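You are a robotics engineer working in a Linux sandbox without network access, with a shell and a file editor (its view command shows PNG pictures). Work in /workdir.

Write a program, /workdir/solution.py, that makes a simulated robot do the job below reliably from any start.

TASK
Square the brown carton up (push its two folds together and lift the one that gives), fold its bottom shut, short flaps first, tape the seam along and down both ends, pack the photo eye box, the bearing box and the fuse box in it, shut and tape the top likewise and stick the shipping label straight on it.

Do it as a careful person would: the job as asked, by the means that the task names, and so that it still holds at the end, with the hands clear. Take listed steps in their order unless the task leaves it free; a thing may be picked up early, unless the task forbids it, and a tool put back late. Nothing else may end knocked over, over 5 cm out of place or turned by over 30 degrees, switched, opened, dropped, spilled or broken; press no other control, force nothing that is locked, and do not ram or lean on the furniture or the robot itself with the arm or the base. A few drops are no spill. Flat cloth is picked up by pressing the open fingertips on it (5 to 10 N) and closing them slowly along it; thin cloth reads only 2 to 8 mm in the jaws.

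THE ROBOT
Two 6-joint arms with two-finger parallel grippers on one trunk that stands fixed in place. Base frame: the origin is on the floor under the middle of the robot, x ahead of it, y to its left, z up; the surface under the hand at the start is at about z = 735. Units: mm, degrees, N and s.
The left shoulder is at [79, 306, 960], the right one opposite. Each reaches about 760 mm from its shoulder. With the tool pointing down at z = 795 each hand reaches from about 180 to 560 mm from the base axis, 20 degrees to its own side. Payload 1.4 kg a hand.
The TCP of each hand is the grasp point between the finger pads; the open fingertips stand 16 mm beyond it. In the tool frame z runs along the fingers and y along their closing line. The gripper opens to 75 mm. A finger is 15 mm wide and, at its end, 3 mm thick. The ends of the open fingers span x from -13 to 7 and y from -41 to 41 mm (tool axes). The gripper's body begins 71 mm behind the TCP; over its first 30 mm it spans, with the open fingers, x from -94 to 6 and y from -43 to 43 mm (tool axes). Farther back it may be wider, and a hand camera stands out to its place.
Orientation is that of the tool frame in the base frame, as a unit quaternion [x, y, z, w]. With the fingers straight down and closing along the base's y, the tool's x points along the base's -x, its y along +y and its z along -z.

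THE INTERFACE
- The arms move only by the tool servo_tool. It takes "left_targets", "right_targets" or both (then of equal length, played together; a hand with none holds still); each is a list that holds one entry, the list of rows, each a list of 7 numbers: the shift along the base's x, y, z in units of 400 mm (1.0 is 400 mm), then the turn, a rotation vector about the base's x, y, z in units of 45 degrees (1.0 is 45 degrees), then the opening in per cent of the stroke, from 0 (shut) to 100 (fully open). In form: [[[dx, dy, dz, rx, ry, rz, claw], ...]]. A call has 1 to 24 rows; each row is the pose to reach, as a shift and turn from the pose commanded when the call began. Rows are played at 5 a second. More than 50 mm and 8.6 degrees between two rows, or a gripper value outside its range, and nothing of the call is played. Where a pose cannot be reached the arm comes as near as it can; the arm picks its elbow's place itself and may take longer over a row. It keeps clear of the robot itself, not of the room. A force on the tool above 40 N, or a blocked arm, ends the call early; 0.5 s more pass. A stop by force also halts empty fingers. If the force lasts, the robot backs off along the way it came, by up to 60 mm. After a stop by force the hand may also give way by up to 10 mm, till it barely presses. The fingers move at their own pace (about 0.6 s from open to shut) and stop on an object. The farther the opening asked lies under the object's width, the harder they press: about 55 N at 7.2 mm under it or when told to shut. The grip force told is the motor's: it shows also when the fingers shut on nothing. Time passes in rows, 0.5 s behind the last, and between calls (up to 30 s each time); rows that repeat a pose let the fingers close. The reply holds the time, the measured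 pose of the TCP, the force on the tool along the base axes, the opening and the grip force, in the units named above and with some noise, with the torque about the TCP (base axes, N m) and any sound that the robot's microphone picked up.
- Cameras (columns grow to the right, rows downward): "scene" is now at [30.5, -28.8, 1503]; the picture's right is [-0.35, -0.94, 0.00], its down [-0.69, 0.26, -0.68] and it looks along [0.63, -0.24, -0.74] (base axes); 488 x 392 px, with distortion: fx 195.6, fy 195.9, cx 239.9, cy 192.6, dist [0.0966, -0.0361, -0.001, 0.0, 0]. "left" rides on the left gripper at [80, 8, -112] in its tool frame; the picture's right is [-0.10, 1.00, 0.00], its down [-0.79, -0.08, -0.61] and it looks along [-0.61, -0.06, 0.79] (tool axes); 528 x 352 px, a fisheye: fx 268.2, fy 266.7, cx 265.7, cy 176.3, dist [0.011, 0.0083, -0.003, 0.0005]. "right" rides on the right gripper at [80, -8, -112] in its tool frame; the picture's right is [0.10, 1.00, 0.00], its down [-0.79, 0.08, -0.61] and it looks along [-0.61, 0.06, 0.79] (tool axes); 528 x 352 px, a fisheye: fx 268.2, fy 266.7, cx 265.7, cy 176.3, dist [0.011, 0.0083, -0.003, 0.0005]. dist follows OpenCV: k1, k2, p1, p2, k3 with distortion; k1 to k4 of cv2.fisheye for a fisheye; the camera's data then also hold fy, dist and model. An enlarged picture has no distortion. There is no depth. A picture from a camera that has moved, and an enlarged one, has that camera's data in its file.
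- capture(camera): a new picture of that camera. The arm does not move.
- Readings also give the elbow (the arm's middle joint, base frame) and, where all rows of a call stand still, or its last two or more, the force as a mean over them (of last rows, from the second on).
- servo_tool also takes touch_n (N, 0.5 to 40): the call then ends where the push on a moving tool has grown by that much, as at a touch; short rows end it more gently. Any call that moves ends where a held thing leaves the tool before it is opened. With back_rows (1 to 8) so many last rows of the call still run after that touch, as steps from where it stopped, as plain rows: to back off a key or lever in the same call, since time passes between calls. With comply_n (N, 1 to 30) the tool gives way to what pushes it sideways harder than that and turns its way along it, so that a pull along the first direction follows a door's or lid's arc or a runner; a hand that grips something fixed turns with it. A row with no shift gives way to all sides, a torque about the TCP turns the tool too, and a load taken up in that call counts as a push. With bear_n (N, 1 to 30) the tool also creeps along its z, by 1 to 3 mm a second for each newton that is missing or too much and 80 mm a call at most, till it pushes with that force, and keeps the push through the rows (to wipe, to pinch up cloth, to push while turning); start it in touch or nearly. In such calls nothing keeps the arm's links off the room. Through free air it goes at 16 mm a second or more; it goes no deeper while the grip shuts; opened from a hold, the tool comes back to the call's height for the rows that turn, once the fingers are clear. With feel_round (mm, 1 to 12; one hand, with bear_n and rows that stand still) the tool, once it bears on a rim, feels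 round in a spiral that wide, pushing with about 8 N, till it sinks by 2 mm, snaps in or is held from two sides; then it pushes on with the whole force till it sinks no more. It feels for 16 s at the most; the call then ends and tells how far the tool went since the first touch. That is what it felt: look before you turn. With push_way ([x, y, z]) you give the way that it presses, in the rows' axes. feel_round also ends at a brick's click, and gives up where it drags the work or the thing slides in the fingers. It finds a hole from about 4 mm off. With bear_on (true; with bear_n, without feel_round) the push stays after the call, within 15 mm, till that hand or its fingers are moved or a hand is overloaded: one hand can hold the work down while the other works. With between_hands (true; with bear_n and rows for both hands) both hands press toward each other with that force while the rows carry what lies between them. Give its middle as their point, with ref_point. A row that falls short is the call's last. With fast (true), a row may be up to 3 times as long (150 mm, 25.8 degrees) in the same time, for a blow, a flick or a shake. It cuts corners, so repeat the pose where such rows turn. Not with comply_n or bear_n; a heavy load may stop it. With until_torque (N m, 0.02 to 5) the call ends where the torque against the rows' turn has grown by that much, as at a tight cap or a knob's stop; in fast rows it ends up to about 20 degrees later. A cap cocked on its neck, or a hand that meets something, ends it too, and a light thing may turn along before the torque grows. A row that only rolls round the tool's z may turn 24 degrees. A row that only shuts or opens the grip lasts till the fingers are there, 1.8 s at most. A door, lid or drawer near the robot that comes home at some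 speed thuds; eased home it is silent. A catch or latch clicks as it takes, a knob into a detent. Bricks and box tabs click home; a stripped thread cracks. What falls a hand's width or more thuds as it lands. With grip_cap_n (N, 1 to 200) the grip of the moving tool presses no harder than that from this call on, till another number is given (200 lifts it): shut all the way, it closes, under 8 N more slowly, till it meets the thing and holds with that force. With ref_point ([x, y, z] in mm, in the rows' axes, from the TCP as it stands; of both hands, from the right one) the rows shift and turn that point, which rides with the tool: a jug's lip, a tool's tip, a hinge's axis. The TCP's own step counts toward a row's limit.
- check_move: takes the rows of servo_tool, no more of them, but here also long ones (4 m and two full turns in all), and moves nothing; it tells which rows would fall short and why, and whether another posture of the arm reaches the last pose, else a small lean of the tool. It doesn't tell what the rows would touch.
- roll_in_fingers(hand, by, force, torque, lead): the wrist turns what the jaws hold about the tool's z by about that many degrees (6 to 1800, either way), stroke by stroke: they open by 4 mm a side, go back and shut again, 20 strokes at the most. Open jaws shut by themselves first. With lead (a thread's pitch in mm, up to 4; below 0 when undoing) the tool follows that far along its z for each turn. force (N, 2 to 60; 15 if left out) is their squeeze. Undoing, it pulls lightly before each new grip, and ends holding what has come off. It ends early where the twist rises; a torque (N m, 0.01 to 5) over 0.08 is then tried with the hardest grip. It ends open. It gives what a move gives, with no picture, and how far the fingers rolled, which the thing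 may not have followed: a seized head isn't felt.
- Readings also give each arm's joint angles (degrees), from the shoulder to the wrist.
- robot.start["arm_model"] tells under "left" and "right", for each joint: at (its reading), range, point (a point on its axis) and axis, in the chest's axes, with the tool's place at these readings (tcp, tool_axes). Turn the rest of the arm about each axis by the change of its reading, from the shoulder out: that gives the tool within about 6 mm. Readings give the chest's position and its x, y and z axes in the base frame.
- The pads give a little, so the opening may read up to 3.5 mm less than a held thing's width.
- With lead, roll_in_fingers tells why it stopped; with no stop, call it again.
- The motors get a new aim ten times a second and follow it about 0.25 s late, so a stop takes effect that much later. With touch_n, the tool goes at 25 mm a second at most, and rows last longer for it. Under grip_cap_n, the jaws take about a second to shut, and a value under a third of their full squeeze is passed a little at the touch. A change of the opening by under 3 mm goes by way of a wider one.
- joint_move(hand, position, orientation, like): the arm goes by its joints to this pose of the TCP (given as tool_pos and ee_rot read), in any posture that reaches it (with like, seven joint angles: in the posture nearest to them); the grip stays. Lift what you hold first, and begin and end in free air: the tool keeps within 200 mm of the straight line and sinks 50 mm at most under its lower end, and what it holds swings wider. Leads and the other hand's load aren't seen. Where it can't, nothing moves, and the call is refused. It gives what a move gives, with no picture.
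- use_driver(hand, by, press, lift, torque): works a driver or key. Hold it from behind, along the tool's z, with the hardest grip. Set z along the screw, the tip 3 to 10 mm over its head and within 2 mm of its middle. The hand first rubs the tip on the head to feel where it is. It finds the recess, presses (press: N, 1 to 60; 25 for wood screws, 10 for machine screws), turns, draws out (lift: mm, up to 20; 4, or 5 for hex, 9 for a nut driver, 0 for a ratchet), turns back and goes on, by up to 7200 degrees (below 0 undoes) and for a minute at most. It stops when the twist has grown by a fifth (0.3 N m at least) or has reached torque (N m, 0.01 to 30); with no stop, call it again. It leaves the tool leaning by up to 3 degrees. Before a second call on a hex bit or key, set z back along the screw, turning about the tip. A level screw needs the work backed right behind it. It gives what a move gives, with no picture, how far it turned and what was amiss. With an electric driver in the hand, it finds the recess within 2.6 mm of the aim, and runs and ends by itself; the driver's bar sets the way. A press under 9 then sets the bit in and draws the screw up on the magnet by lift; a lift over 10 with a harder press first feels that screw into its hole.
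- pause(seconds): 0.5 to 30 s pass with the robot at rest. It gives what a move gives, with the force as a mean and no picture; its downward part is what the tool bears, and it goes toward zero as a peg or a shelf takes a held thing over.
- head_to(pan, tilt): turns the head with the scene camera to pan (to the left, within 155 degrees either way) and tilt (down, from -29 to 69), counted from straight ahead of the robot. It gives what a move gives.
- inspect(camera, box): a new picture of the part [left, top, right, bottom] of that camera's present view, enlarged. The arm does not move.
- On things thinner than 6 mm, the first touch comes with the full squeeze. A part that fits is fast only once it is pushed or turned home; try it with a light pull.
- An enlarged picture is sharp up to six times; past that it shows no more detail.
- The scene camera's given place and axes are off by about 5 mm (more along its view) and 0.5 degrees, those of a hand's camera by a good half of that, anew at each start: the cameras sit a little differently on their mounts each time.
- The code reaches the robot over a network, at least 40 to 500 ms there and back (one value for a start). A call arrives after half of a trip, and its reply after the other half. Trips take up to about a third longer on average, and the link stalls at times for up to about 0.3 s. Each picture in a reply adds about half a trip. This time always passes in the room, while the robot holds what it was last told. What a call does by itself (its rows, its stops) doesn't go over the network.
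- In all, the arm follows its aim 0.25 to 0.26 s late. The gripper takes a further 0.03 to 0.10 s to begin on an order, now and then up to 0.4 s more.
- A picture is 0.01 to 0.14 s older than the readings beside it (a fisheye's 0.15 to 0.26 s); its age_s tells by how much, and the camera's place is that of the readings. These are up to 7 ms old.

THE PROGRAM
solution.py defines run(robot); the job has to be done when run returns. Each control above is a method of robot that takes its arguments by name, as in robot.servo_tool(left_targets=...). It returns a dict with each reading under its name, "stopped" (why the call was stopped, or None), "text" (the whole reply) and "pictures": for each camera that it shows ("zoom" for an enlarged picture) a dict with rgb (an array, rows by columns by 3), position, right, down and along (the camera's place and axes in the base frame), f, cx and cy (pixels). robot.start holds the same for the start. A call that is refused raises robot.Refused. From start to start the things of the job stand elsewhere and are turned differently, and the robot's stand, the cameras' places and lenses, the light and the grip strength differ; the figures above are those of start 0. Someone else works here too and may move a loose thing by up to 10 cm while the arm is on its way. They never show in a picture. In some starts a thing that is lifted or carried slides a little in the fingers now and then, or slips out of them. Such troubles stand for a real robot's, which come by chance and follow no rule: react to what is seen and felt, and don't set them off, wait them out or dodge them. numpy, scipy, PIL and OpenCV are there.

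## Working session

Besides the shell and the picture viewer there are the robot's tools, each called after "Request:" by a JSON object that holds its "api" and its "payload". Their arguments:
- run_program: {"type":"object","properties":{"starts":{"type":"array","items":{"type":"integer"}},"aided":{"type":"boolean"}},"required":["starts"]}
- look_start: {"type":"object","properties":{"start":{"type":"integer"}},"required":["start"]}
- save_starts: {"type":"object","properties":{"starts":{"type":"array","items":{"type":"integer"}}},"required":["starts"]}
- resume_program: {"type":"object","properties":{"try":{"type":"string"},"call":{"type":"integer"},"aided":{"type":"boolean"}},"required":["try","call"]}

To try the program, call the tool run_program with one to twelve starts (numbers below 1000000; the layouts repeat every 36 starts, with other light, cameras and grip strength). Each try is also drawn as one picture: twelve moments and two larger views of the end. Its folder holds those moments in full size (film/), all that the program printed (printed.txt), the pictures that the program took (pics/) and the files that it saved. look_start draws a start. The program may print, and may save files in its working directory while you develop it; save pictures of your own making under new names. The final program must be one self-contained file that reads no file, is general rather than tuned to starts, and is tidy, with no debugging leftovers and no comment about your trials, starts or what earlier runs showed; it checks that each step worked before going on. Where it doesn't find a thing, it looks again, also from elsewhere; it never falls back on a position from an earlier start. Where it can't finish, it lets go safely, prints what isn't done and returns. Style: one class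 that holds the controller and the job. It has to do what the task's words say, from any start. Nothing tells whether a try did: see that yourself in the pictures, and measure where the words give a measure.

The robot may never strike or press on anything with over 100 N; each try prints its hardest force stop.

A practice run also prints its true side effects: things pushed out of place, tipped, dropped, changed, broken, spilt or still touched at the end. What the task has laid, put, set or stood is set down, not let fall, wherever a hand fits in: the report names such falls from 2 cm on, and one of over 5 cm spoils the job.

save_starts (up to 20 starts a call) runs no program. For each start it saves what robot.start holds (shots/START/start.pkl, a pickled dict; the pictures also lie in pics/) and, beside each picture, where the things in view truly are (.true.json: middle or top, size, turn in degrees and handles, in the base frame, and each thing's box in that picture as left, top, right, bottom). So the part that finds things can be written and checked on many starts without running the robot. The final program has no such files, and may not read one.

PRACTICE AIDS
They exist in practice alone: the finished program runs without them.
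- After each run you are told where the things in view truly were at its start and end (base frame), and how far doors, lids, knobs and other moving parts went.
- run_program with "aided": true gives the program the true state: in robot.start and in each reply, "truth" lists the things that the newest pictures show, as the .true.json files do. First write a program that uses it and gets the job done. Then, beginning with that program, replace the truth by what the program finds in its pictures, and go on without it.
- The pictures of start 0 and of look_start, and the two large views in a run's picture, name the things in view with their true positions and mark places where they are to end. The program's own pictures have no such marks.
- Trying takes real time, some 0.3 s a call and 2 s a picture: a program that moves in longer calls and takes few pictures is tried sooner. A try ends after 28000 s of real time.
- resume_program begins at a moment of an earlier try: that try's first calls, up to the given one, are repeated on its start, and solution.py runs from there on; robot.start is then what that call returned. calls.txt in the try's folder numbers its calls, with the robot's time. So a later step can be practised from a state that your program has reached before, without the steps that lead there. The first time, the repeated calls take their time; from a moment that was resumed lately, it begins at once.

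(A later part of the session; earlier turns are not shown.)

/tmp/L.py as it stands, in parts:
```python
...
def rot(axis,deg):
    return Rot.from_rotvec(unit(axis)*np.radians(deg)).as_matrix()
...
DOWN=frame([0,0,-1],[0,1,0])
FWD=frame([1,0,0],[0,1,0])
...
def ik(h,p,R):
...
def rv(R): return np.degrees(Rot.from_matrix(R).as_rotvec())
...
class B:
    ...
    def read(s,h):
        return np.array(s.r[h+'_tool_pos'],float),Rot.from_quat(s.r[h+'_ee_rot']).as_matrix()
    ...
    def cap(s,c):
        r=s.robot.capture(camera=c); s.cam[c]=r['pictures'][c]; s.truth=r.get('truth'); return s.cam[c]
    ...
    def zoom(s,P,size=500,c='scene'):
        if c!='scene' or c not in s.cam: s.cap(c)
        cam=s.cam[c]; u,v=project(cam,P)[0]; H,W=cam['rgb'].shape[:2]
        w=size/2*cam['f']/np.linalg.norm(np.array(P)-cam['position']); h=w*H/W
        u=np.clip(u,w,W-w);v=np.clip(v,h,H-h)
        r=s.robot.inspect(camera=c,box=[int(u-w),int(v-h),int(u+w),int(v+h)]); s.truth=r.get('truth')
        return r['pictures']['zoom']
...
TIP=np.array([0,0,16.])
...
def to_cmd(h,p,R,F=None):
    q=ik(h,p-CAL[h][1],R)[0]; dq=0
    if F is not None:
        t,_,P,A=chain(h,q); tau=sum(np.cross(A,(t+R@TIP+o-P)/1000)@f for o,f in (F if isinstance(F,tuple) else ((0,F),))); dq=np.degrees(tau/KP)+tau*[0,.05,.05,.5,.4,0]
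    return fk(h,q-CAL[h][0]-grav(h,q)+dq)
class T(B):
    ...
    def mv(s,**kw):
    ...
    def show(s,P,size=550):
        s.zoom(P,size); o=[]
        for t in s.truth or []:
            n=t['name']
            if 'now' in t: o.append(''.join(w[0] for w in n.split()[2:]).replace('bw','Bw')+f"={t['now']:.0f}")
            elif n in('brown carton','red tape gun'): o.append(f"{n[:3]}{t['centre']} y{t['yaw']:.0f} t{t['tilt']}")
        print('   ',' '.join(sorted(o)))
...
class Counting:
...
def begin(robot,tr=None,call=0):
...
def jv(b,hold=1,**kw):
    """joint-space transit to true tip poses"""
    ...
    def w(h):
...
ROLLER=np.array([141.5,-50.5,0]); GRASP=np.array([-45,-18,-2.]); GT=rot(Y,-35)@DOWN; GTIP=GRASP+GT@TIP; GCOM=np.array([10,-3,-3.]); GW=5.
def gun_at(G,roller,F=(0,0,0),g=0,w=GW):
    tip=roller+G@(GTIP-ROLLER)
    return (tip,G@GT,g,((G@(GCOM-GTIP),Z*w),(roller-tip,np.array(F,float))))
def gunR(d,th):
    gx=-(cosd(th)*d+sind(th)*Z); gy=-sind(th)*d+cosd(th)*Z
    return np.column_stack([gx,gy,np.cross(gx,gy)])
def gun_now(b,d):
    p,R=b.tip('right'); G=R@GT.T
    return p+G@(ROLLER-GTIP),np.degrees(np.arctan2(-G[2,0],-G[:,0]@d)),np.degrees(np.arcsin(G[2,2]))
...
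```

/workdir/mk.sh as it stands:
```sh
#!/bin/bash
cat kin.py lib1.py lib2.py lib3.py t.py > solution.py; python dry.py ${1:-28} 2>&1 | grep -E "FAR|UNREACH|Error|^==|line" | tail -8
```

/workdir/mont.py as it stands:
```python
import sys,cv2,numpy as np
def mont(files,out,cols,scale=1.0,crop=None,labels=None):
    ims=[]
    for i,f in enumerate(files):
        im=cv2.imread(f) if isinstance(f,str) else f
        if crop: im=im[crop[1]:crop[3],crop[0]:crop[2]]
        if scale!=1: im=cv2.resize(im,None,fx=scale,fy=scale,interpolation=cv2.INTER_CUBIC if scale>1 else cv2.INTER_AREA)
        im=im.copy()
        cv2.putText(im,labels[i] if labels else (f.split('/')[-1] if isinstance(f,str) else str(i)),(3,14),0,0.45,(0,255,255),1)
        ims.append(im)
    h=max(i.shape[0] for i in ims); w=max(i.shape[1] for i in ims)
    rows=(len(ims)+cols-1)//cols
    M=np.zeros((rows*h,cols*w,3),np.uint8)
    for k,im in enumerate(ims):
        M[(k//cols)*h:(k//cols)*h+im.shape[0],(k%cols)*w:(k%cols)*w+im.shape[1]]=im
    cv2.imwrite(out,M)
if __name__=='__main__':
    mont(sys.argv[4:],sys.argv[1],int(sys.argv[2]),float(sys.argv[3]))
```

```bash
cd /workdir; cat > t.py <<'E'
def run(robot):
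    b=begin(robot,'025_start28',90)
    C=np.array([412.5,-120,912.]); d=-rot(Z,1.)@X
    L=[*b.want['left'],55,16]
    def at(s,z,th,fs=0,fz=0): return gun_at(gunR(d,th),C+d*s+Z*(z+2),d*fs+Z*fz)
    def go(*w,hold=1,step=10):
        b.quiet=True
        b.mv(right=[at(*a) for a in w],left=[(*L[:3],-Z*L[3]-d*(a[3] if len(a)>3 else 0)*.8) for a in w],hold=hold,step=step); r,th,ln=gun_now(b,d)
        print(f'    {w[-1]} s {(r-C)@d:.0f} z {r[2]-2-C[2]:.0f} lat {(r-C)@np.cross(Z,d):.0f} th {th:.0f} lean {ln:.0f} M',b.r['right_moment'])
    go((-140,-62,76),(-125.4,-62,76,2),(-125.4,-62,76,6))
    go((-125.4,-30,76,6))
    go((-125.4,-12,76,6))
    go((-125.4,-12,76,1))
    go((-125.4,3,74,1),(-119,14,72,0,-1),(-102,15.4,70,0,-1))
    go((-102,15.4,70,0,-8))
    go((-65,15.4,70,0,-9)); b.mark()
    RL=rot(Z,-65)@rot(Y,-48)@DOWN
    P=np.array([412,-120+66,915.4])
    b.mv(left=[(C+[-50,10,30],None,55),(C+[-40,80,50],RL,0),(P+[0,0,8],RL,0),(P,RL,0,-Z*14)],hold=1,step=15); L=[P,RL,0,14]
    go((-20,15.4,65,0,-9),(40,15.4,55,0,-9),(80,15.4,47,0,-8),step=15); b.mark()
    go((97,15.4,45,0,-7))
    go((100,15.4,45,0,-1))
    go((120,15,43,0,0),(130,2,43),(128,-12,43,-.5))
    go((125.4,-14,43,-2))
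    go((125.4,-14,43,-6))
    go((125.4,-35,43,-6))
    go((125.4,-58,43,-6)); b.mark()
    go((125.4,-58,43,-2))
    go((126,-60,50,-2,-1))
    go((127,-62,56,-2,-2))
    go((140,-60,50),(150,-40,48),(150,20,48))
    b.mv(left=[(np.array([412,-20,960.]),),(np.array([380,120,1000.]),)],hold=1)
    G=rot(Z,10); r=np.array([440,-536,764.])+G@ROLLER
    jv(b,right=[gun_at(gunR(-rot(Z,-15)@X,50),np.array([440,-400,900.])),gun_at(G,r+Z*110)])
    b.show(C+[-50,0,-20],350)
    b.mv(right=[gun_at(G,r+Z*10),gun_at(G,r,w=2)],step=15,hold=2)
    b.mv(right=gun_at(G,r,g=70,w=0),hold=3)
    b.mv(right=gun_at(G,r+Z*110,g=70,w=0),hold=1)
    R=rot(Z,-60)@rot(Y,-45)@DOWN@rot(Z,88)
    jv(b,left=[(np.array([620,-110,975.]),R,100)],hold=2)
    b.zoom(np.array([526,-120,885]),200,'left')
    jv(b,left=[(np.array([380,150,1000.]),rot(Z,-30)@rot(Y,-30)@DOWN)],hold=2); b.mark()
    b.end()
E
./mk.sh
```

```text
== call 107 
UNREACHABLE left 11 [ 604.5 -104.9 1003.2] [-36.   66.4  14.1  53.3 -16.9 104.5]
  File "/workdir/dry.py", line 26, in <module>
  File "/workdir/solution.py", line 287, in run
  File "/workdir/solution.py", line 218, in jv
  File "/workdir/solution.py", line 98, in path
    j=int(np.argmin(m)); print('UNREACHABLE',h,j,rows[h][j][0],ik(h,*rows[h][j][:2])[0]); raise RuntimeError('reach')
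RuntimeError: reach
```

```bash
cd /workdir; sed -i 's/\[620,-110,975.\]/[595,-88,975.]/' t.py; ./mk.sh
```

```text
== call 97 
== call 100 
== call 107 
== call 123 
```

Request:
{"api": "resume_program", "payload": {"try": "025_start28", "call": 90, "aided": true}}

```text
start 28: the program ran to its end; ended at 217 s after 33 calls; force stops 0; side effects: none; picture: runs/031_start28/film.png
truly, at the start (base frame, mm): brown carton middle [411.0, -125.0, 737.0], turned -90.0 degrees; photo eye box middle [493.0, 99.0, 754.0], turned -95.0 degrees; brown carton inside top [366.0, -125.0, 813.0], turned -90.0 degrees; bearing box middle [540.0, 239.0, 750.0], turned 59.0 degrees; fuse box middle [364.0, 247.0, 748.0], turned 115.0 degrees; shipping label middle [586.0, 125.0, 810.0], turned -90.0 degrees; brown carton left bottom flap middle [326.0, -90.0, 743.0], turned to 0.0 degrees (shut 90.0, open 0.0); brown carton front bottom flap middle [322.0, -125.0, 737.0], turned to 0.0 degrees (shut 90.0, open 0.0); brown carton left wall middle [411.0, -90.0, 743.0], turned to 2.0 degrees (shut 90.0, open 0.0); brown carton back bottom flap middle [322.0, -275.0, 746.0], turned to 0.0 degrees (shut 90.0, open 0.0); brown carton left top flap middle [496.0, -90.0, 743.0], turned to 0.0 degrees (shut 90.0, open 0.0); brown carton back wall middle [411.0, -275.0, 746.0], turned to 178.0 degrees (shut 90.0, open 0.0); brown carton front top flap middle [500.0, -125.0, 737.0], turned to 0.0 degrees (shut 90.0, open 0.0); brown carton back top flap middle [500.0, -275.0, 746.0], turned to 0.0 degrees (shut 90.0, open 0.0); label feeder middle [612.0, 125.0, 772.0], turned -90.0 degrees
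truly, at the end (base frame, mm): brown carton middle [419.0, -44.0, 861.0], turned -178.0 degrees; photo eye box middle [504.0, 191.0, 754.0], turned -104.0 degrees; brown carton inside top [421.0, -121.0, 906.0], turned -178.0 degrees; bearing box middle [546.0, 260.0, 750.0], turned 61.0 degrees; fuse box middle [364.0, 247.0, 748.0], turned 115.0 degrees; shipping label middle [586.0, 125.0, 810.0], turned -90.0 degrees; red tape gun middle [439.0, -538.0, 764.0], turned 9.0 degrees; brown carton front bottom flap middle [420.0, -82.0, 912.0], turned to 90.4 degrees (shut 90.0, open 0.0); brown carton right bottom flap middle [345.0, -125.0, 907.0], turned to 92.1 degrees (shut 90.0, open 0.0); brown carton left bottom flap middle [492.0, -117.0, 907.0], turned to 91.9 degrees (shut 90.0, open 0.0); brown carton front top flap middle [419.0, -45.0, 773.0], turned to 0.5 degrees (shut 90.0, open 0.0); brown carton right wall middle [307.0, -125.0, 861.0], turned to 87.5 degrees (shut 90.0, open 0.0); brown carton back bottom flap middle [417.0, -160.0, 912.0], turned to 90.3 degrees (shut 90.0, open 0.0); label feeder middle [612.0, 125.0, 772.0], turned -90.0 degrees; brown carton left wall middle [530.0, -117.0, 861.0], turned to 87.5 degrees (shut 90.0, open 0.0); brown carton back wall middle [418.0, -198.0, 861.0], turned to 92.5 degrees (shut 90.0, open 0.0)
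truly, parts that move: brown carton left bottom flap turns from 90 (shut) to 0 (open) degrees: 0 at the start, 0 to 92.1 on the way, 91.9 at the end; brown carton front bottom flap turns from 90 (shut) to 0 (open) degrees: 0 at the start, 0 to 90.4 on the way, 90.4 at the end; brown carton left wall turns from 90 (shut) to 0 (open) degrees: 2 at the start, 2 to 87.5 on the way, 87.5 at the end; brown carton back bottom flap turns from 90 (shut) to 0 (open) degrees: 0 at the start, 0 to 90.4 on the way, 90.3 at the end; brown carton left top flap turns from 90 (shut) to 0 (open) degrees: 0 at the start, 0 to 0 on the way, -0 at the end; brown carton back wall turns from 90 (shut) to 0 (open) degrees: 178 at the start, 92.5 to 178 on the way, 92.5 at the end; brown carton front top flap turns from 90 (shut) to 0 (open) degrees: 0 at the start, -0.9 to 1.9 on the way, 0.5 at the end; brown carton back top flap turns from 90 (shut) to 0 (open) degrees: 0 at the start, 0 to 1.2 on the way, 1.2 at the end
    (-125.4, -62, 76, 6) s -121 z -61 lat -6 th 77 lean -1 M [0.15, -1.01, -0.31]
['heard: rip']
    (-125.4, -30, 76, 6) s -119 z -27 lat -3 th 77 lean -1 M [0.06, -1.06, -0.03]
['heard: rip']
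    (-125.4, -12, 76, 6) s -119 z -8 lat -2 th 77 lean -1 M [0.06, -1.03, -0.09]
    (-125.4, -12, 76, 1) s -124 z -7 lat -2 th 76 lean -1 M [-0.01, -0.04, -0.01]
    (-102, 15.4, 70, 0, -1) s -101 z 15 lat -1 th 71 lean -0 M [-0.02, 0.23, 0.01]
['heard: rip']
    (-102, 15.4, 70, 0, -8) s -100 z 11 lat 0 th 71 lean 0 M [0.21, -0.24, 0.08]
['heard: rip']
    (-65, 15.4, 70, 0, -9) s -72 z 11 lat 4 th 69 lean 1 M [0.07, -0.26, 0.01]
== call 97 
['heard: rip, rip, rip']
    (80, 15.4, 47, 0, -8) s 84 z 7 lat 2 th 49 lean 0 M [0.04, -0.52, 0.06]
== call 100 
['heard: rip']
    (97, 15.4, 45, 0, -7) s 100 z 7 lat 3 th 47 lean 0 M [0.05, -0.41, 0.0]
    (100, 15.4, 45, 0, -1) s 101 z 13 lat -1 th 45 lean -0 M [-0.04, 0.16, -0.04]
    (128, -12, 43, -0.5) s 127 z -2 lat -5 th 42 lean -1 M [-0.01, 0.31, -0.09]
['heard: rip']
    (125.4, -14, 43, -2) s 126 z -3 lat -7 th 42 lean -1 M [-0.03, 0.66, -0.05]
['heard: rip']
    (125.4, -14, 43, -6) s 78 z 30 lat 13 th 32 lean 1 M [0.09, 0.41, 0.01]
['heard: snap']
    (125.4, -35, 43, -6) s 76 z 13 lat 15 th 31 lean 1 M [-0.05, 0.46, 0.05]
    (125.4, -58, 43, -6) s 68 z 12 lat 13 th 27 lean 0 M [-0.01, 0.15, -0.06]
== call 107 
['heard: rip']
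    (125.4, -58, 43, -2) s 82 z 10 lat -4 th 28 lean -1 M [-0.14, -0.29, -0.07]
    (126, -60, 50, -2, -1) s 75 z 9 lat -9 th 34 lean -1 M [-0.08, -0.45, -0.01]
['heard: rip']
    (127, -62, 56, -2, -2) s 67 z 7 lat -12 th 38 lean -1 M [-0.03, -0.65, 0.02]
['heard: rip']
    (150, 20, 48) s 145 z 27 lat -5 th 47 lean -1 M [0.0, 0.2, -0.04]
['heard: snap']
    bbf=90 bro[419.0, -44.0, 861.0] y-178 t90 fbf=90 ftf=0 lbf=92 lw=88 rbf=92 red[442.0, -539.0, 877.0] y9 t1 rtf=-0 rw=88
== call 123
```

```bash
cd /workdir; python3 mont.py v/m.png 2 1.3 $(ls runs/031*/pics/*zoom.png | tail -2)
```

```text
(no output)
```

View /workdir/v/m.png

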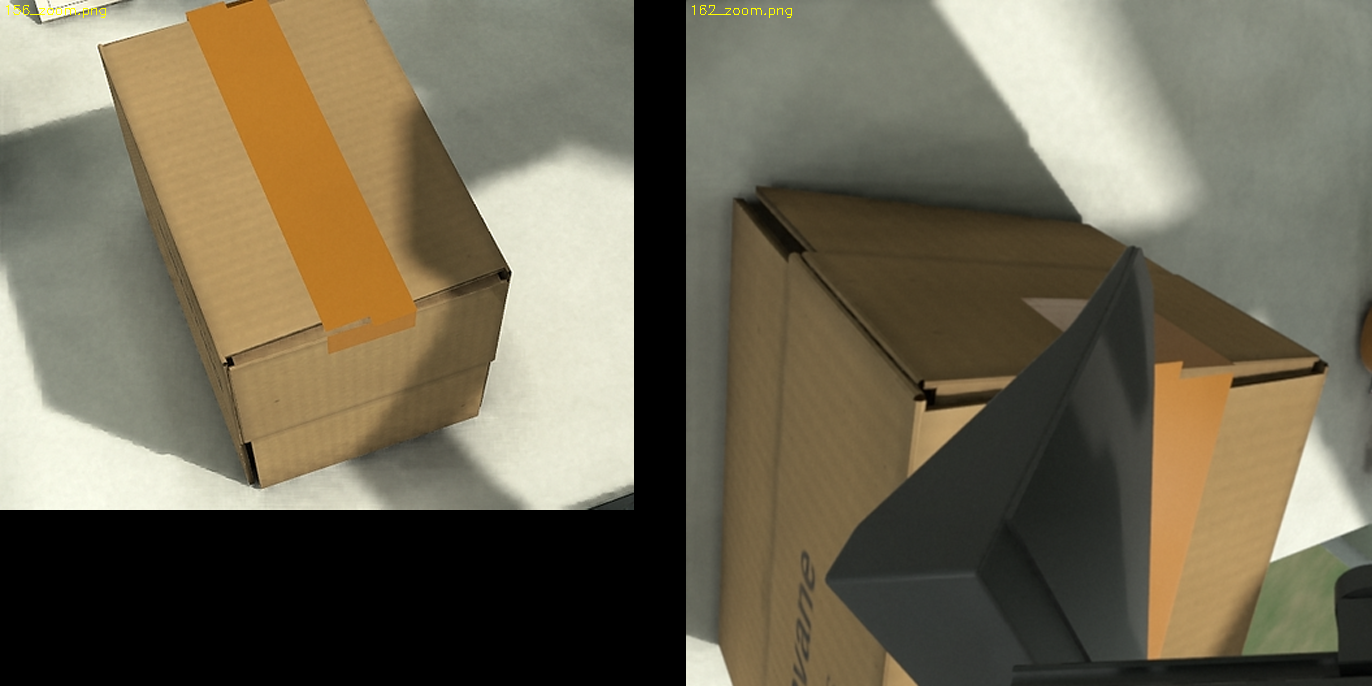

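```bash
cd /workdir
cat > t.py <<'E'
def run(robot):
    b=begin(robot,'031_start28',102)
    C=np.array([412.5,-120,912.]); d=-rot(Z,1.)@X
    L=[*b.want['left'],0,16]
    def at(s,z,th,fs=0,fz=0): return gun_at(gunR(d,th),C+d*s+Z*(z+2),d*fs+Z*fz)
    def go(*w,hold=1,step=10):
        b.quiet=True
        b.mv(right=[at(*a) for a in w],left=[(*L[:3],-Z*L[3]-d*(a[3] if len(a)>3 else 0)*.8) for a in w],hold=hold,step=step); r,th,ln=gun_now(b,d)
        print(f'    {w[-1]} s {(r-C)@d:.0f} z {r[2]-2-C[2]:.0f} lat {(r-C)@np.cross(Z,d):.0f} th {th:.0f} lean {ln:.0f} M',b.r['right_moment'])
        return 'snap' in b.r.get('heard','')
    go((120,17,43,0,0),(133,2,43),(132,-28,43,0,-1))
    go((125.4,-28,43,-2,-1))
    go((125.4,-28,43,-5.5,-1))
    go((125.4,-42,43,-5.5,-1))
    go((125.4,-56,43,-5.5,-1)); b.mark()
    for a in ((125.4,-56,43,-2,-1),(125.4,-56,50,-1.5,-1),(127,-56,55,-1.5,-1),(129,-56,60,-1.5,-1),(129,-64,58,-1.5,-1),(129,-72,57,-1.5,-1)):
        if go(a): break
    b.mark()
    go((140,-60,50),(150,-40,48),(150,20,48))
    b.mv(left=[(np.array([412,-20,960.]),),(np.array([380,120,1000.]),)],hold=1)
    G=rot(Z,10); r=np.array([440,-536,764.])+G@ROLLER
    jv(b,right=[gun_at(gunR(-rot(Z,-15)@X,50),np.array([440,-400,900.])),gun_at(G,r+Z*110)])
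    b.show(C+[-50,0,-20],350)
    b.mv(right=[gun_at(G,r+Z*10),gun_at(G,r,w=2)],step=15,hold=2)
    b.mv(right=gun_at(G,r,g=70,w=0),hold=3)
    b.mv(right=gun_at(G,r+Z*110,g=70,w=0),hold=1); b.mark()
    b.end()
E
./mk.sh
```

```text
== call 107 
== call 113 
== call 122 
```

Request:
{"api": "resume_program", "payload": {"try": "031_start28", "call": 102, "aided": true}}

```text
start 28: the program ran to its end; ended at 227 s after 17 calls; force stops 0; side effects: none; picture: runs/032_start28/film.png
truly, at the start (base frame, mm): brown carton middle [411.0, -125.0, 737.0], turned -90.0 degrees; photo eye box middle [493.0, 99.0, 754.0], turned -95.0 degrees; brown carton inside top [366.0, -125.0, 813.0], turned -90.0 degrees; bearing box middle [540.0, 239.0, 750.0], turned 59.0 degrees; fuse box middle [364.0, 247.0, 748.0], turned 115.0 degrees; shipping label middle [586.0, 125.0, 810.0], turned -90.0 degrees; brown carton left bottom flap middle [326.0, -90.0, 743.0], turned to 0.0 degrees (shut 90.0, open 0.0); brown carton front bottom flap middle [322.0, -125.0, 737.0], turned to 0.0 degrees (shut 90.0, open 0.0); brown carton left wall middle [411.0, -90.0, 743.0], turned to 2.0 degrees (shut 90.0, open 0.0); brown carton back bottom flap middle [322.0, -275.0, 746.0], turned to 0.0 degrees (shut 90.0, open 0.0); brown carton left top flap middle [496.0, -90.0, 743.0], turned to 0.0 degrees (shut 90.0, open 0.0); brown carton back wall middle [411.0, -275.0, 746.0], turned to 178.0 degrees (shut 90.0, open 0.0); brown carton front top flap middle [500.0, -125.0, 737.0], turned to 0.0 degrees (shut 90.0, open 0.0); brown carton back top flap middle [500.0, -275.0, 746.0], turned to 0.0 degrees (shut 90.0, open 0.0); label feeder middle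 [612.0, 125.0, 772.0], turned -90.0 degrees
truly, at the end (base frame, mm): brown carton middle [427.0, -41.0, 861.0], turned -175.0 degrees; photo eye box middle [504.0, 191.0, 754.0], turned -104.0 degrees; brown carton inside top [434.0, -117.0, 906.0], turned -175.0 degrees; bearing box middle [546.0, 260.0, 750.0], turned 61.0 degrees; fuse box middle [364.0, 247.0, 748.0], turned 115.0 degrees; shipping label middle [586.0, 125.0, 810.0], turned -90.0 degrees; brown carton front bottom flap middle [430.0, -79.0, 912.0], turned to 90.3 degrees (shut 90.0, open 0.0); brown carton back bottom flap middle [431.0, -156.0, 912.0], turned to 90.1 degrees (shut 90.0, open 0.0); brown carton right bottom flap middle [358.0, -126.0, 907.0], turned to 92.4 degrees (shut 90.0, open 0.0); brown carton back wall middle [435.0, -195.0, 861.0], turned to 92.5 degrees (shut 90.0, open 0.0); brown carton front top flap middle [427.0, -42.0, 773.0], turned to 1.5 degrees (shut 90.0, open 0.0); brown carton left bottom flap middle [504.0, -109.0, 907.0], turned to 92.1 degrees (shut 90.0, open 0.0); brown carton right wall middle [319.0, -128.0, 861.0], turned to 87.5 degrees (shut 90.0, open 0.0); brown carton left wall middle [542.0, -108.0, 861.0], turned to 87.5 degrees (shut 90.0, open 0.0); red tape gun middle [529.0, -363.0, 799.0], turned 161.0 degrees; label feeder middle [612.0, 125.0, 772.0], turned -90.0 degrees
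truly, parts that move: brown carton left bottom flap turns from 90 (shut) to 0 (open) degrees: 0 at the start, 0 to 92.1 on the way, 92.1 at the end; brown carton front bottom flap turns from 90 (shut) to 0 (open) degrees: 0 at the start, 0 to 90.4 on the way, 90.3 at the end; brown carton left wall turns from 90 (shut) to 0 (open) degrees: 2 at the start, 2 to 87.5 on the way, 87.5 at the end; brown carton back bottom flap turns from 90 (shut) to 0 (open) degrees: 0 at the start, 0 to 90.4 on the way, 90.1 at the end; brown carton left top flap turns from 90 (shut) to 0 (open) degrees: 0 at the start, 0 to 0 on the way, 0 at the end; brown carton back wall turns from 90 (shut) to 0 (open) degrees: 178 at the start, 92.5 to 178 on the way, 92.5 at the end; brown carton front top flap turns from 90 (shut) to 0 (open) degrees: 0 at the start, -0.9 to 1.9 on the way, 1.5 at the end; brown carton back top flap turns from 90 (shut) to 0 (open) degrees: 0 at the start, -0.4 to 0 on the way, -0.4 at the end
-0 M [-0.04, 0.31, -0.08]
['stops so far: 1']
STOP stopped in row 3 (left hand): the arm was blocked (hand on something outside); the commanded pose is now the measured one
    (125.4, -28, 43, -2, -1) s 151 z -67 lat 12 th 51 lean 2 M [0.03, 0.3, 0.03]
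['heard: rip', 'stops so far: 2']
STOP stopped in row 18 (left hand): the arm was blocked (hand on something outside); the commanded pose is now the measured one
    (125.4, -28, 43, -5.5, -1) s 140 z -50 lat -4 th 49 lean -0 M [0.03, 0.43, 0.08]
['heard: rip', 'stops so far: 3']
STOP stopped in row 16 (left hand): the arm was blocked (hand on something outside); the commanded pose is now the measured one
    (125.4, -42, 43, -5.5, -1) s 133 z -56 lat -3 th 46 lean -0 M [0.04, 0.47, 0.05]
['stops so far: 4']
STOP stopped in row 17 (left hand): the arm was blocked (hand on something outside); the commanded pose is now the measured one
    (125.4, -56, 43, -5.5, -1) s 135 z -70 lat -5 th 47 lean -1 M [0.03, 0.42, 0.07]
== call 107 
['stops so far: 5']
STOP stopped in row 16 (left hand): the arm was blocked (hand on something outside); the commanded pose is now the measured one
    (125.4, -56, 43, -2, -1) s 131 z -67 lat -4 th 46 lean -1 M [0.03, 0.41, 0.03]
['stops so far: 6']
STOP stopped in row 16 (left hand): the arm was blocked (hand on something outside); the commanded pose is now the measured one
    (125.4, -56, 50, -1.5, -1) s 128 z -64 lat 1 th 52 lean -0 M [0.07, 0.3, 0.04]
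['heard: snap', 'stops so far: 7']
STOP stopped in row 16 (left hand): the arm was blocked (hand on something outside); the commanded pose is now the measured one
    (127, -56, 55, -1.5, -1) s 128 z -62 lat 1 th 56 lean -0 M [0.01, 0.28, 0.04]
== call 110 
['stops so far: 8']
STOP stopped in row 24 (left hand): the arm was blocked (hand on something outside); the commanded pose is now the measured one
    (150, 20, 48) s 142 z 25 lat -6 th 47 lean -0 M [-0.01, 0.2, 0.0]
['stops so far: 8']
['right hand out of reach, approached as far as the arm can: row 12 (row 12: joint 4 at its end (1 is at the shoulder); short by 40.0 mm and 4.0 degrees)', 'stops so far: 8']
['right hand out of reach, approached as far as the arm can: row 1 (row 1: joint 4 at its end (1 is at the shoulder); short by 10.0 mm and 4.0 degrees)', 'stops so far: 8']
    Bw=92 bbf=90 bro[427.0, -41.0, 861.0] y-175 t90 fbf=90 ftf=2 lbf=92 lw=88 rbf=92 red[394.0, -353.0, 1075.0] y-12 t88 rw=88
['stops so far: 8']
['stops so far: 8']
['stops so far: 8']
== call 119
```

```bash
cd /workdir; python3 mont.py v/m.png 1 1.3 $(ls runs/032*/pics/*zoom.png | tail -1)
```

```text
(no output)
```

View /workdir/v/m.png

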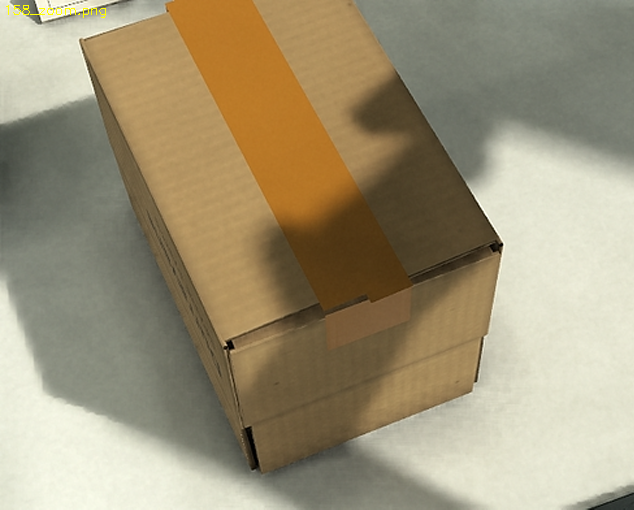

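```bash
cd /workdir; head -5 runs/032_start28/printed.txt | cut -c1-250; sed -n '100,106p' runs/032_start28/calls.txt | cut -c1-400; cat > /tmp/s.py <<'E'
exec(open('/tmp/L.py').read())
def off(h,tip,R,F):
    a=to_cmd(h,tip-R@TIP,R,None); b=to_cmd(h,tip-R@TIP,R,F)
    dq=ik(h,*b)[0]-ik(h,*a)[0]
    print(h,F,'mm',np.linalg.norm(a[0]-b[0]).round(),'deg',np.linalg.norm(rv(b[1]@a[1].T)).round(),'dq',dq)
RL=rot(Z,-65)@rot(Y,-48)@DOWN; P=np.array([412,-54,915.4])
for F in ([0,0,-14],[-4.8,0,-14],[0,0,-16],[-1.6,0,-16]): off('left',P,RL,np.array(F))
RL=rot(Z,-48)@rot(Y,-40)@DOWN; P=np.array([367,-119,915.4])
for F in ([0,0,-16],[6.4,0,-16]): off('left',P,RL,np.array(F))
for F in ([0,-20,3],): off('left',np.array([411,-20,737]),rot(X,-28)@DOWN,np.array(F))
E
python /tmp/s.py; grep -l "blocked" runs/*/printed.txt
```

```text
    (132, -28, 43, 0, -1) s 138 z -34 lat 1 th 45 lean -0 M [-0.04, 0.31, -0.08]
['stops so far: 1']
STOP stopped in row 3 (left hand): the arm was blocked (hand on something outside); the commanded pose is now the measured one
    (125.4, -28, 43, -2, -1) s 151 z -67 lat 12 th 51 lean 2 M [0.03, 0.3, 0.03]
['heard: rip', 'stops so far: 2']
100 175.5 s servo_tool
101 176.9 s servo_tool
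102 178.5 s servo_tool
103 181.1 s servo_tool
104 182.7 s servo_tool
105 187.5 s servo_tool
106 191.8 s servo_tool
left [  0   0 -14] mm 117.0 deg 22.0 dq [ 0.   5.   4.1 13.1  2.6  0. ]
left [ -4.8   0.  -14. ] mm 141.0 deg 28.0 dq [-1.2  5.2  5.  17.7 -1.5 -1.1]
left [  0   0 -16] mm 133.0 deg 26.0 dq [ 0.   5.7  4.7 14.9  3.   0. ]
left [ -1.6   0.  -16. ] mm 141.0 deg 27.0 dq [-0.4  5.8  5.  16.5  1.6 -0.4]
left [  0   0 -16] mm 125.0 deg 24.0 dq [ 0.   6.   4.6 12.9 -0.9 -0. ]
left [  6.4   0.  -16. ] mm 106.0 deg 19.0 dq [1.9 5.9 3.8 8.  4.9 1.2]
left [  0 -20   3] mm 133.0 deg 27.0 dq [ -4.9  -2.8  -3.6 -15.6 -16.5  -4.8]
runs/032_start28/printed.txt
```

```bash
cd /workdir
cat sum.py; python sum.py; cat shots/0/pics/000_scene.true.json | head -c 1500
```

```text
import json,glob,pickle,numpy as np
for s in range(36):
    T={}
    for f in glob.glob(f'shots/{s}/pics/*.true.json'):
        for t in json.load(open(f))['things']: T[t['name']]=t
    d=pickle.load(open(f'shots/{s}/start.pkl','rb'))
    o=f'{s:2d} '
    for n in ['brown carton','red tape gun','photo eye box','bearing box','fuse box','shipping label','label feeder','carton leaflet']:
        t=T.get(n)
        o+= f"| {n[:5]} "+(f"{t['centre'][0]:4.0f} {t['centre'][1]:4.0f} {t['centre'][2]:4.0f} y{t['yaw']:4.0f} " if t else '-'*21)
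    print(o)
    if s==35 or s==1: print({k:(v.get('size')) for k,v in T.items()})
 0 | brown  459 -256  737 y -82 | red t  474 -583  764 y  12 | photo  545   32  754 y -91 | beari  413  -49  750 y  57 | fuse   400   49  748 y 165 | shipp  682  -18  810 y -58 | label ---------------------| carto ---------------------
 1 | brown  337 -237  737 y -68 | red t ---------------------| photo  316   56  754 y -19 | beari  434  218  750 y 107 | fuse   563 -106  748 y-180 | shipp  568   33  810 y -68 | label  592   43  772 y -68 | carto  652 -434  868 y -89 
{'brown carton': [220.0, 101.0, 4.0], 'photo eye box': [98.0, 48.0, 38.0], 'brown carton inside': [208.0, 138.0], 'bearing box': [54.0, 54.0, 30.0], 'fuse box': [66.0, 40.0, 26.0], 'shipping label': [76.0, 114.0, 0.0], 'brown carton left wall': None, 'brown carton front bottom flap': None, 'brown carton back wall': None, 'brown carton front top flap': None, 'brown carton left bottom flap': None, 'brown carton left top flap': None, 'brown carton back bottom flap': None, 'brown carton back top flap': None, 'carton leaflet': [420.0, 193.0, 265.0], 'label feeder': [120.0, 118.0, 75.0]}
 2 | brown  452 -105  737 y-106 | red t ---------------------| photo  467  216  754 y  10 | beari  478   68  750 y  49 | fuse   434  335  748 y-135 | shipp  680  175  810 y-120 | label  702  162  772 y-120 | carto ---------------------
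 3 | brown  487 -222  737 y -78 | red t ---------------------| photo  314   -3  754 y -90 | beari  404  -13  750 y-138 | fuse   547   15  748 y  91 | shipp  638  -34  810 y -92 | label  664  -35  772 y -92 | carto ---------------------
 4 | brown  483 -238  737 y -92 | red t ---------------------| photo  459  -36  754 y 130 | beari  617    7  750 y  -5 | fuse   641  113  748 y  56 | shipp  745 -105  810 y -71 | label ---------------------| carto ---------------------
 5 | brown ---------------------| red t  466 -577  764 y  34 | photo  316  145  754 y-156 | beari  392  -16  750 y   7 | fuse   335  261  748 y 106 | shipp  576   67  810 y -94 | label  602   65  772 y -94 | carto  753 -242  868 y -93 
 6 | brown ---------------------| red t ---------------------| photo  433   25  754 y-134 | beari  464  181  750 y -98 | fuse   579   40  748 y 132 | shipp  743   64  810 y -67 | label ---------------------| carto ---------------------
 7 | brown  349 -143  737 y -81 | red t ---------------------| photo  323   62  754 y-114 | beari  483   72  750 y 107 | fuse   555  -36  748 y  63 | shipp  594  111  810 y -71 | label ---------------------| carto  731 -196  868 y -91 
 8 | brown  326 -247  737 y-104 | red t  451 -537  764 y   0 | photo  265   48  754 y -20 | beari  407  243  750 y 147 | fuse   385   72  748 y   4 | shipp  557   89  810 y -69 | label ---------------------| carto  656 -249  868 y -90 
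 9 | brown  348 -129  737 y -69 | red t ---------------------| photo  323   99  754 y -31 | beari  420  236  750 y  52 | fuse   460  121  748 y 101 | shipp  644   93  810 y -96 | label  669   90  772 y -96 | carto  733 -236  868 y -72 
10 | brown  426  -90  737 y -82 | red t ---------------------| photo  330  256  754 y-130 | beari  286   29  750 y-159 | fuse   439  183  748 y 178 | shipp  601   21  810 y -74 | label  626   28  772 y -74 | carto ---------------------
11 | brown  370 -177  737 y -83 | red t ---------------------| photo  385  137  754 y-153 | beari  571  -79  750 y -49 | fuse   414   38  748 y  56 | shipp  564   47  810 y -98 | label ---------------------| carto ---------------------
12 | brown  414 -122  737 y -64 | red t ---------------------| photo  414   97  754 y  81 | beari  511   66  750 y  27 | fuse   587  240  748 y -88 | shipp  624   86  810 y-107 | label  649   79  772 y-107 | carto ---------------------
13 | brown  319    6  737 y -53 | red t ---------------------| photo  239  201  754 y  82 | beari  420  202  750 y 156 | fuse   305  329  748 y -83 | shipp  570  160  810 y-104 | label  595  153  772 y-104 | carto ---------------------
14 | brown  462 -180  737 y-103 | red t  506 -548  764 y   3 | photo  408   45  754 y -53 | beari  333  183  750 y -83 | fuse   434  179  748 y  33 | shipp  560  109  810 y-124 | label  581   95  772 y-124 | carto ---------------------
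15 | brown  387 -277  737 y -58 | red t  535 -603  764 y   6 | photo  313   63  754 y 130 | beari  341  -70  750 y-117 | fuse   414  141  748 y-117 | shipp  539   87  810 y -98 | label  565   84  772 y -98 | carto ---------------------
16 | brown  361 -275  737 y -90 | red t ---------------------| photo  262   -6  754 y 115 | beari  524 -127  750 y  85 | fuse   412  126  748 y-152 | shipp  536  -25  810 y -90 | label  562  -25  772 y -90 | carto ---------------------
17 | brown  411 -225  737 y -90 | red t ---------------------| photo  283  -29  754 y   4 | beari  345   99  750 y  62 | fuse   481  106  748 y-100 | shipp  586   25  810 y -90 | label ---------------------| carto ---------------------
18 | brown  511 -225  737 y -90 | red t ---------------------| photo  411   91  754 y-116 | beari  578  -10  750 y-131 | fuse   367  -11  748 y  22 | shipp  686   25  810 y -90 | label ---------------------| carto ---------------------
19 | brown  478 -260  737 y  13 | red t ---------------------| photo  410  181  754 y  29 | beari  590  278  750 y -66 | fuse   510   47  748 y  91 | shipp  607   51  810 y-104 | label ---------------------| carto ---------------------
20 | brown  393 -208  737 y -89 | red t ---------------------| photo  326   65  754 y  20 | beari  436   24  750 y-169 | fuse   456  170  748 y  69 | shipp  599  -33  810 y -57 | label  621  -19  772 y -57 | carto ---------------------
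21 | brown  305 -122  737 y -74 | red t  397 -477  764 y   1 | photo  284   66  754 y -24 | beari  384  169  750 y -49 | fuse   444  310  748 y -36 | shipp  527   55  810 y -65 | label  551   66  772 y -65 | carto ---------------------
22 | brown ---------------------| red t  495 -509  764 y  -4 | photo  320   56  754 y -78 | beari  420  108  750 y -25 | fuse   374  234  748 y-131 | shipp  603   56  810 y -71 | label  627   65  772 y -71 | carto ---------------------
23 | brown  349 -120  737 y -75 | red t  417 -475  764 y  12 | photo  325   68  754 y 171 | beari  526   -5  750 y  56 | fuse   373  175  748 y-135 | shipp  557  125  810 y -91 | label  583  124  772 y -91 | carto ---------------------
24 | brown  514  -95  737 y -91 | red t ---------------------| photo  476  108  754 y 100 | beari  322  187  750 y-112 | fuse   296  -79  748 y-109 | shipp  584  169  810 y -84 | label ---------------------| carto ---------------------
25 | brown  337 -215  737 y -75 | red t  442 -557  764 y  15 | photo  271   -4  754 y -93 | beari  435   -9  750 y -81 | fuse   394  181  748 y -23 | shipp  562  113  810 y-102 | label  587  108  772 y-102 | carto ---------------------
26 | brown  456 -352  737 y-130 | red t ---------------------| photo  324 -170  754 y  18 | beari  379   21  750 y  11 | fuse   323  140  748 y-145 | shipp  489  -15  810 y -95 | label  515  -17  772 y -95 | carto ---------------------
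27 | brown  432 -274  737 y-119 | red t  411 -658  764 y  -3 | photo  357  -40  754 y  31 | beari  600 -176  750 y-123 | fuse   335   65  748 y -19 | shipp  463    0  810 y -87 | label  489    2  772 y -87 | carto ---------------------
28 | brown  411 -125  737 y -90 | red t ---------------------| photo  493   99  754 y -95 | beari  540  239  750 y  59 | fuse   364  247  748 y 115 | shipp  586  125  810 y -90 | label  612  125  772 y -90 | carto ---------------------
29 | brown  477 -256  737 y-107 | red t ---------------------| photo  439  -15  754 y -15 | beari  305   -9  750 y 137 | fuse   383   87  748 y  -5 | shipp  493  109  810 y -73 | label  518  117  772 y -73 | carto ---------------------
30 | brown  511 -175  737 y -90 | red t ---------------------| photo  393  127  754 y  -2 | beari  473  216  750 y -81 | fuse   506   34  748 y-103 | shipp  686   75  810 y -90 | label ---------------------| carto ---------------------
31 | brown  523 -149  737 y-111 | red t ---------------------| photo  456  249  754 y -17 | beari  454   43  750 y   4 | fuse   559  256  748 y 169 | shipp  636  125  810 y -90 | label ---------------------| carto ---------------------
32 | brown  411 -275  737 y -90 | red t  440 -686  764 y  10 | photo  285  -68  754 y-164 | beari  382  -27  750 y  89 | fuse   584 -193  748 y 122 | shipp  586  -25  810 y -90 | label ---------------------| carto ---------------------
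33 | brown  446 -234  737 y-108 | red t ---------------------| photo  330   77  754 y 103 | beari  380  -28  750 y -84 | fuse   473  114  748 y 157 | shipp  617   17  810 y-100 | label  642   12  772 y-100 | carto ---------------------
34 | brown ---------------------| red t ---------------------| photo  428  -16  754 y  96 | beari  478  148  750 y -20 | fuse   516   15  748 y -83 | shipp  745  -81  810 y -57 | label ---------------------| carto ---------------------
35 | brown  420 -218  737 y -85 | red t ---------------------| photo  444  181  754 y  35 | beari  487  -38  750 y-170 | fuse   401  -25  748 y   1 | shipp  649   47  810 y-119 | label ---------------------| carto ---------------------
{'brown carton': [220.0, 101.0, 4.0], 'photo eye box': [98.0, 48.0, 38.0], 'brown carton inside': [208.0, 138.0], 'bearing box': [54.0, 54.0, 30.0], 'fuse box': [66.0, 40.0, 26.0], 'shipping label': [76.0, 114.0, 0.0], 'brown carton left bottom flap': None, 'brown carton front bottom flap': None, 'brown carton left wall': None, 'brown carton back bottom flap': None, 'brown carton back wall': None, 'brown carton left top flap': None, 'brown carton front top flap': None, 'brown carton back top flap': None}
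{"time_s": 0.0, "things": [{"name": "brown carton", "centre": [459.0, -256.0, 737.0], "size": [220.0, 101.0, 4.0], "yaw": -82.0, "tilt": 0, "foot_top_z": [735.0, 738.0]}, {"name": "photo eye box", "centre": [545.0, 32.0, 754.0], "size": [98.0, 48.0, 38.0], "yaw": -91.0, "tilt": 0, "foot_top_z": [735.0, 773.0], "box": [171, 220, 197, 239]}, {"name": "brown carton inside", "top": [415.0, -262.0, 813.0], "size": [208.0, 138.0], "yaw": -82.0}, {"name": "bearing box", "centre": [413.0, -49.0, 750.0], "size": [54.0, 54.0, 30.0], "yaw": 57.0, "tilt": 0, "foot_top_z": [735.0, 765.0], "box": [201, 241, 218, 260]}, {"name": "fuse box", "centre": [400.0, 49.0, 748.0], "size": [66.0, 40.0, 26.0], "yaw": 165.0, "tilt": 0, "foot_top_z": [735.0, 761.0], "box": [179, 252, 193, 272]}, {"name": "shipping label", "centre": [682.0, -18.0, 810.0], "size": [76.0, 114.0, 0.0], "yaw": -58.0, "tilt": 0, "foot_top_z": [809.0, 811.0], "box": [173, 186, 202, 207]}, {"name": "brown carton front bottom flap", "centre": [371.0, -268.0, 737.0], "handles": [[337.0, -237.0, 737.0]], "moves": "turns", "axis": [-0.14, 0.99, 0.0], "pivot": [409.0, -263.0, 737.0], "now": 0.0, "shut_open": [90.0, 0.0], "box": [237, 232, 289, 264]}, {"name": "brown carton back bottom flap", "centre": [392.0, -416.0, 746.0], "handles": [[367.0, -456.0, 746.0]], "moves": "turns", "axis": [0.14, -0.99, 0.0], "pivot": [430.0, -411.0, 746.0], "now": 0.0, "shut_open": [90.0, 0.0], "box": [266, 213, 316, 246]}, {"name": "brown carton left
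```

```bash
cd /workdir; cat > t.py <<'E'
def run(robot):
    b=begin(robot,'031_start28',123)
    Lb=np.array([586,125,810.]); e=X
    r=b.robot.check_move(left_targets=[[[0,0,0,0,0,0,50]]]); print(r.get('text'))
    b.zoom(Lb,240)
    R=rot(Y,20)@FWD@rot(Z,-90)
    print(R, ik('left',Lb-e*70,R))
    E=Lb-e*57
    jv(b,left=[(E-e*60+Z*110,R,45),(E-e*35+Z*10,R,45)],hold=2)
    b.cap('left'); b.zoom(Lb,240)
    b.mv(left=[(E-e*10+Z*0,),(E+e*14-Z*1,)],step=10,hold=2); b.zoom(Lb,240); b.mark()
    b.mv(left=[(None,None,0)],hold=5); b.zoom(Lb-e*30,200,'left'); b.mark()
    b.mv(left=[(E+e*10+Z*15,)],step=5,hold=2); b.zoom(Lb,240)
    b.mv(left=[(E-e*10+Z*45,)],step=5,hold=2); b.zoom(Lb,240)
    b.mv(left=[(E-e*60+Z*100,)],step=10,hold=2); b.zoom(Lb-e*30+Z*60,300); b.cap('left'); b.mark()
    print([t for t in b.truth if 'label' in t['name']])
    b.end()
E
./mk.sh
```

```text
== call 131 
== call 134 
== call 141 
```

Request:
{"api": "resume_program", "payload": {"try": "031_start28", "call": 123, "aided": true}}

```text
start 28: the program ran to its end; ended at 234 s after 18 calls; force stops 0; side effects: ship label is still touched; picture: runs/033_start28/film.png
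truly, at the start (base frame, mm): brown carton middle [411.0, -125.0, 737.0], turned -90.0 degrees; photo eye box middle [493.0, 99.0, 754.0], turned -95.0 degrees; brown carton inside top [366.0, -125.0, 813.0], turned -90.0 degrees; bearing box middle [540.0, 239.0, 750.0], turned 59.0 degrees; fuse box middle [364.0, 247.0, 748.0], turned 115.0 degrees; shipping label middle [586.0, 125.0, 810.0], turned -90.0 degrees; brown carton left bottom flap middle [326.0, -90.0, 743.0], turned to 0.0 degrees (shut 90.0, open 0.0); brown carton front bottom flap middle [322.0, -125.0, 737.0], turned to 0.0 degrees (shut 90.0, open 0.0); brown carton left wall middle [411.0, -90.0, 743.0], turned to 2.0 degrees (shut 90.0, open 0.0); brown carton back bottom flap middle [322.0, -275.0, 746.0], turned to 0.0 degrees (shut 90.0, open 0.0); brown carton left top flap middle [496.0, -90.0, 743.0], turned to 0.0 degrees (shut 90.0, open 0.0); brown carton back wall middle [411.0, -275.0, 746.0], turned to 178.0 degrees (shut 90.0, open 0.0); brown carton front top flap middle [500.0, -125.0, 737.0], turned to 0.0 degrees (shut 90.0, open 0.0); brown carton back top flap middle [500.0, -275.0, 746.0], turned to 0.0 degrees (shut 90.0, open 0.0); label feeder middle [612.0, 125.0, 772.0], turned -90.0 degrees
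truly, at the end (base frame, mm): brown carton middle [419.0, -44.0, 861.0], turned -178.0 degrees; photo eye box middle [504.0, 191.0, 754.0], turned -104.0 degrees; brown carton inside top [421.0, -121.0, 906.0], turned -178.0 degrees; bearing box middle [546.0, 260.0, 750.0], turned 61.0 degrees; fuse box middle [364.0, 247.0, 748.0], turned 115.0 degrees; shipping label middle [505.0, 127.0, 885.0], turned -90.0 degrees; red tape gun middle [439.0, -538.0, 764.0], turned 9.0 degrees; brown carton front bottom flap middle [420.0, -82.0, 912.0], turned to 90.4 degrees (shut 90.0, open 0.0); label feeder middle [612.0, 125.0, 772.0], turned -90.0 degrees; brown carton front top flap middle [419.0, -45.0, 773.0], turned to 0.5 degrees (shut 90.0, open 0.0); brown carton right bottom flap middle [345.0, -125.0, 907.0], turned to 92.1 degrees (shut 90.0, open 0.0); brown carton back bottom flap middle [417.0, -160.0, 912.0], turned to 90.3 degrees (shut 90.0, open 0.0); brown carton left top flap middle [530.0, -117.0, 777.0], turned to -0.0 degrees (shut 90.0, open 0.0); brown carton right wall middle [307.0, -125.0, 861.0], turned to 87.5 degrees (shut 90.0, open 0.0); brown carton right top flap middle [307.0, -125.0, 777.0], turned to -0.0 degrees (shut 90.0, open 0.0); brown carton back wall middle [418.0, -198.0, 861.0], turned to 92.5 degrees (shut 90.0, open 0.0)
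truly, parts that move: brown carton left bottom flap turns from 90 (shut) to 0 (open) degrees: 0 at the start, 0 to 0 on the way, 0 at the end; brown carton front bottom flap turns from 90 (shut) to 0 (open) degrees: 0 at the start, 0 to 90.4 on the way, 90.4 at the end; brown carton left wall turns from 90 (shut) to 0 (open) degrees: 2 at the start, 2 to 2 on the way, 2 at the end; brown carton back bottom flap turns from 90 (shut) to 0 (open) degrees: 0 at the start, 0 to 90.3 on the way, 90.3 at the end; brown carton left top flap turns from 90 (shut) to 0 (open) degrees: 0 at the start, 0 to 0 on the way, -0 at the end; brown carton back wall turns from 90 (shut) to 0 (open) degrees: 178 at the start, 92.5 to 178 on the way, 92.5 at the end; brown carton front top flap turns from 90 (shut) to 0 (open) degrees: 0 at the start, 0 to 1.9 on the way, 0.5 at the end; brown carton back top flap turns from 90 (shut) to 0 (open) degrees: 0 at the start, -0.5 to 1.2 on the way, 1.2 at the end
every row is in reach
[[-0.  -0.3  0.9]
 [-1.   0.   0. ]
 [-0.  -0.9 -0.3]] (array([-23.6,  46.4, 136.6, -71.3,  22.1, -98.5]), np.float64(16.663676537884044))
225s l [542.3 125.3 810.7] e[-1.  0.  2.] F[0. 0. 1.] w34
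== call 131 
227s l [543.2 125.2 814.7] e[0. 0. 6.] F[-2.  2.  0.] w0
== call 134 
229s l [538.7 126.  821.2] e[-0.  1. -4.] F[ 1.  0. -2.] w0
231s l [518.4 124.5 852.8] e[-1. -1. -2.] F[ 0.  0. -2.] w0
234s l [469.5 125.8 908.1] e[ 1.  1. -2.] F[ 1. -1. -1.] w0
== call 141 
[{'name': 'shipping label', 'centre': [505.0, 127.0, 885.0], 'size': [76.0, 114.0, 0.0], 'yaw': -90.0, 'tilt': 34, 'foot_top_z': [856.0, 914.0]}, {'name': 'label feeder', 'centre': [612.0, 125.0, 772.0], 'size': [120.0, 118.0, 75.0], 'yaw': -90.0, 'tilt': 0, 'foot_top_z': [735.0, 810.0]}]
```

```bash
cd /workdir; ls runs/033*/pics/*.png | tail -14;  python3 mont.py v/m.png 3 1 $(ls runs/033*/pics/*zoom.png | tail -7) $(ls runs/033*/pics/*left.png | tail -1)
```

```text
runs/033_start28/pics/168_scene.png
runs/033_start28/pics/169_zoom.png
runs/033_start28/pics/171_left.png
runs/033_start28/pics/172_zoom.png
runs/033_start28/pics/174_zoom.png
runs/033_start28/pics/176_left.png
runs/033_start28/pics/177_zoom.png
runs/033_start28/pics/179_zoom.png
runs/033_start28/pics/182_zoom.png
runs/033_start28/pics/184_zoom.png
runs/033_start28/pics/185_left.png
```

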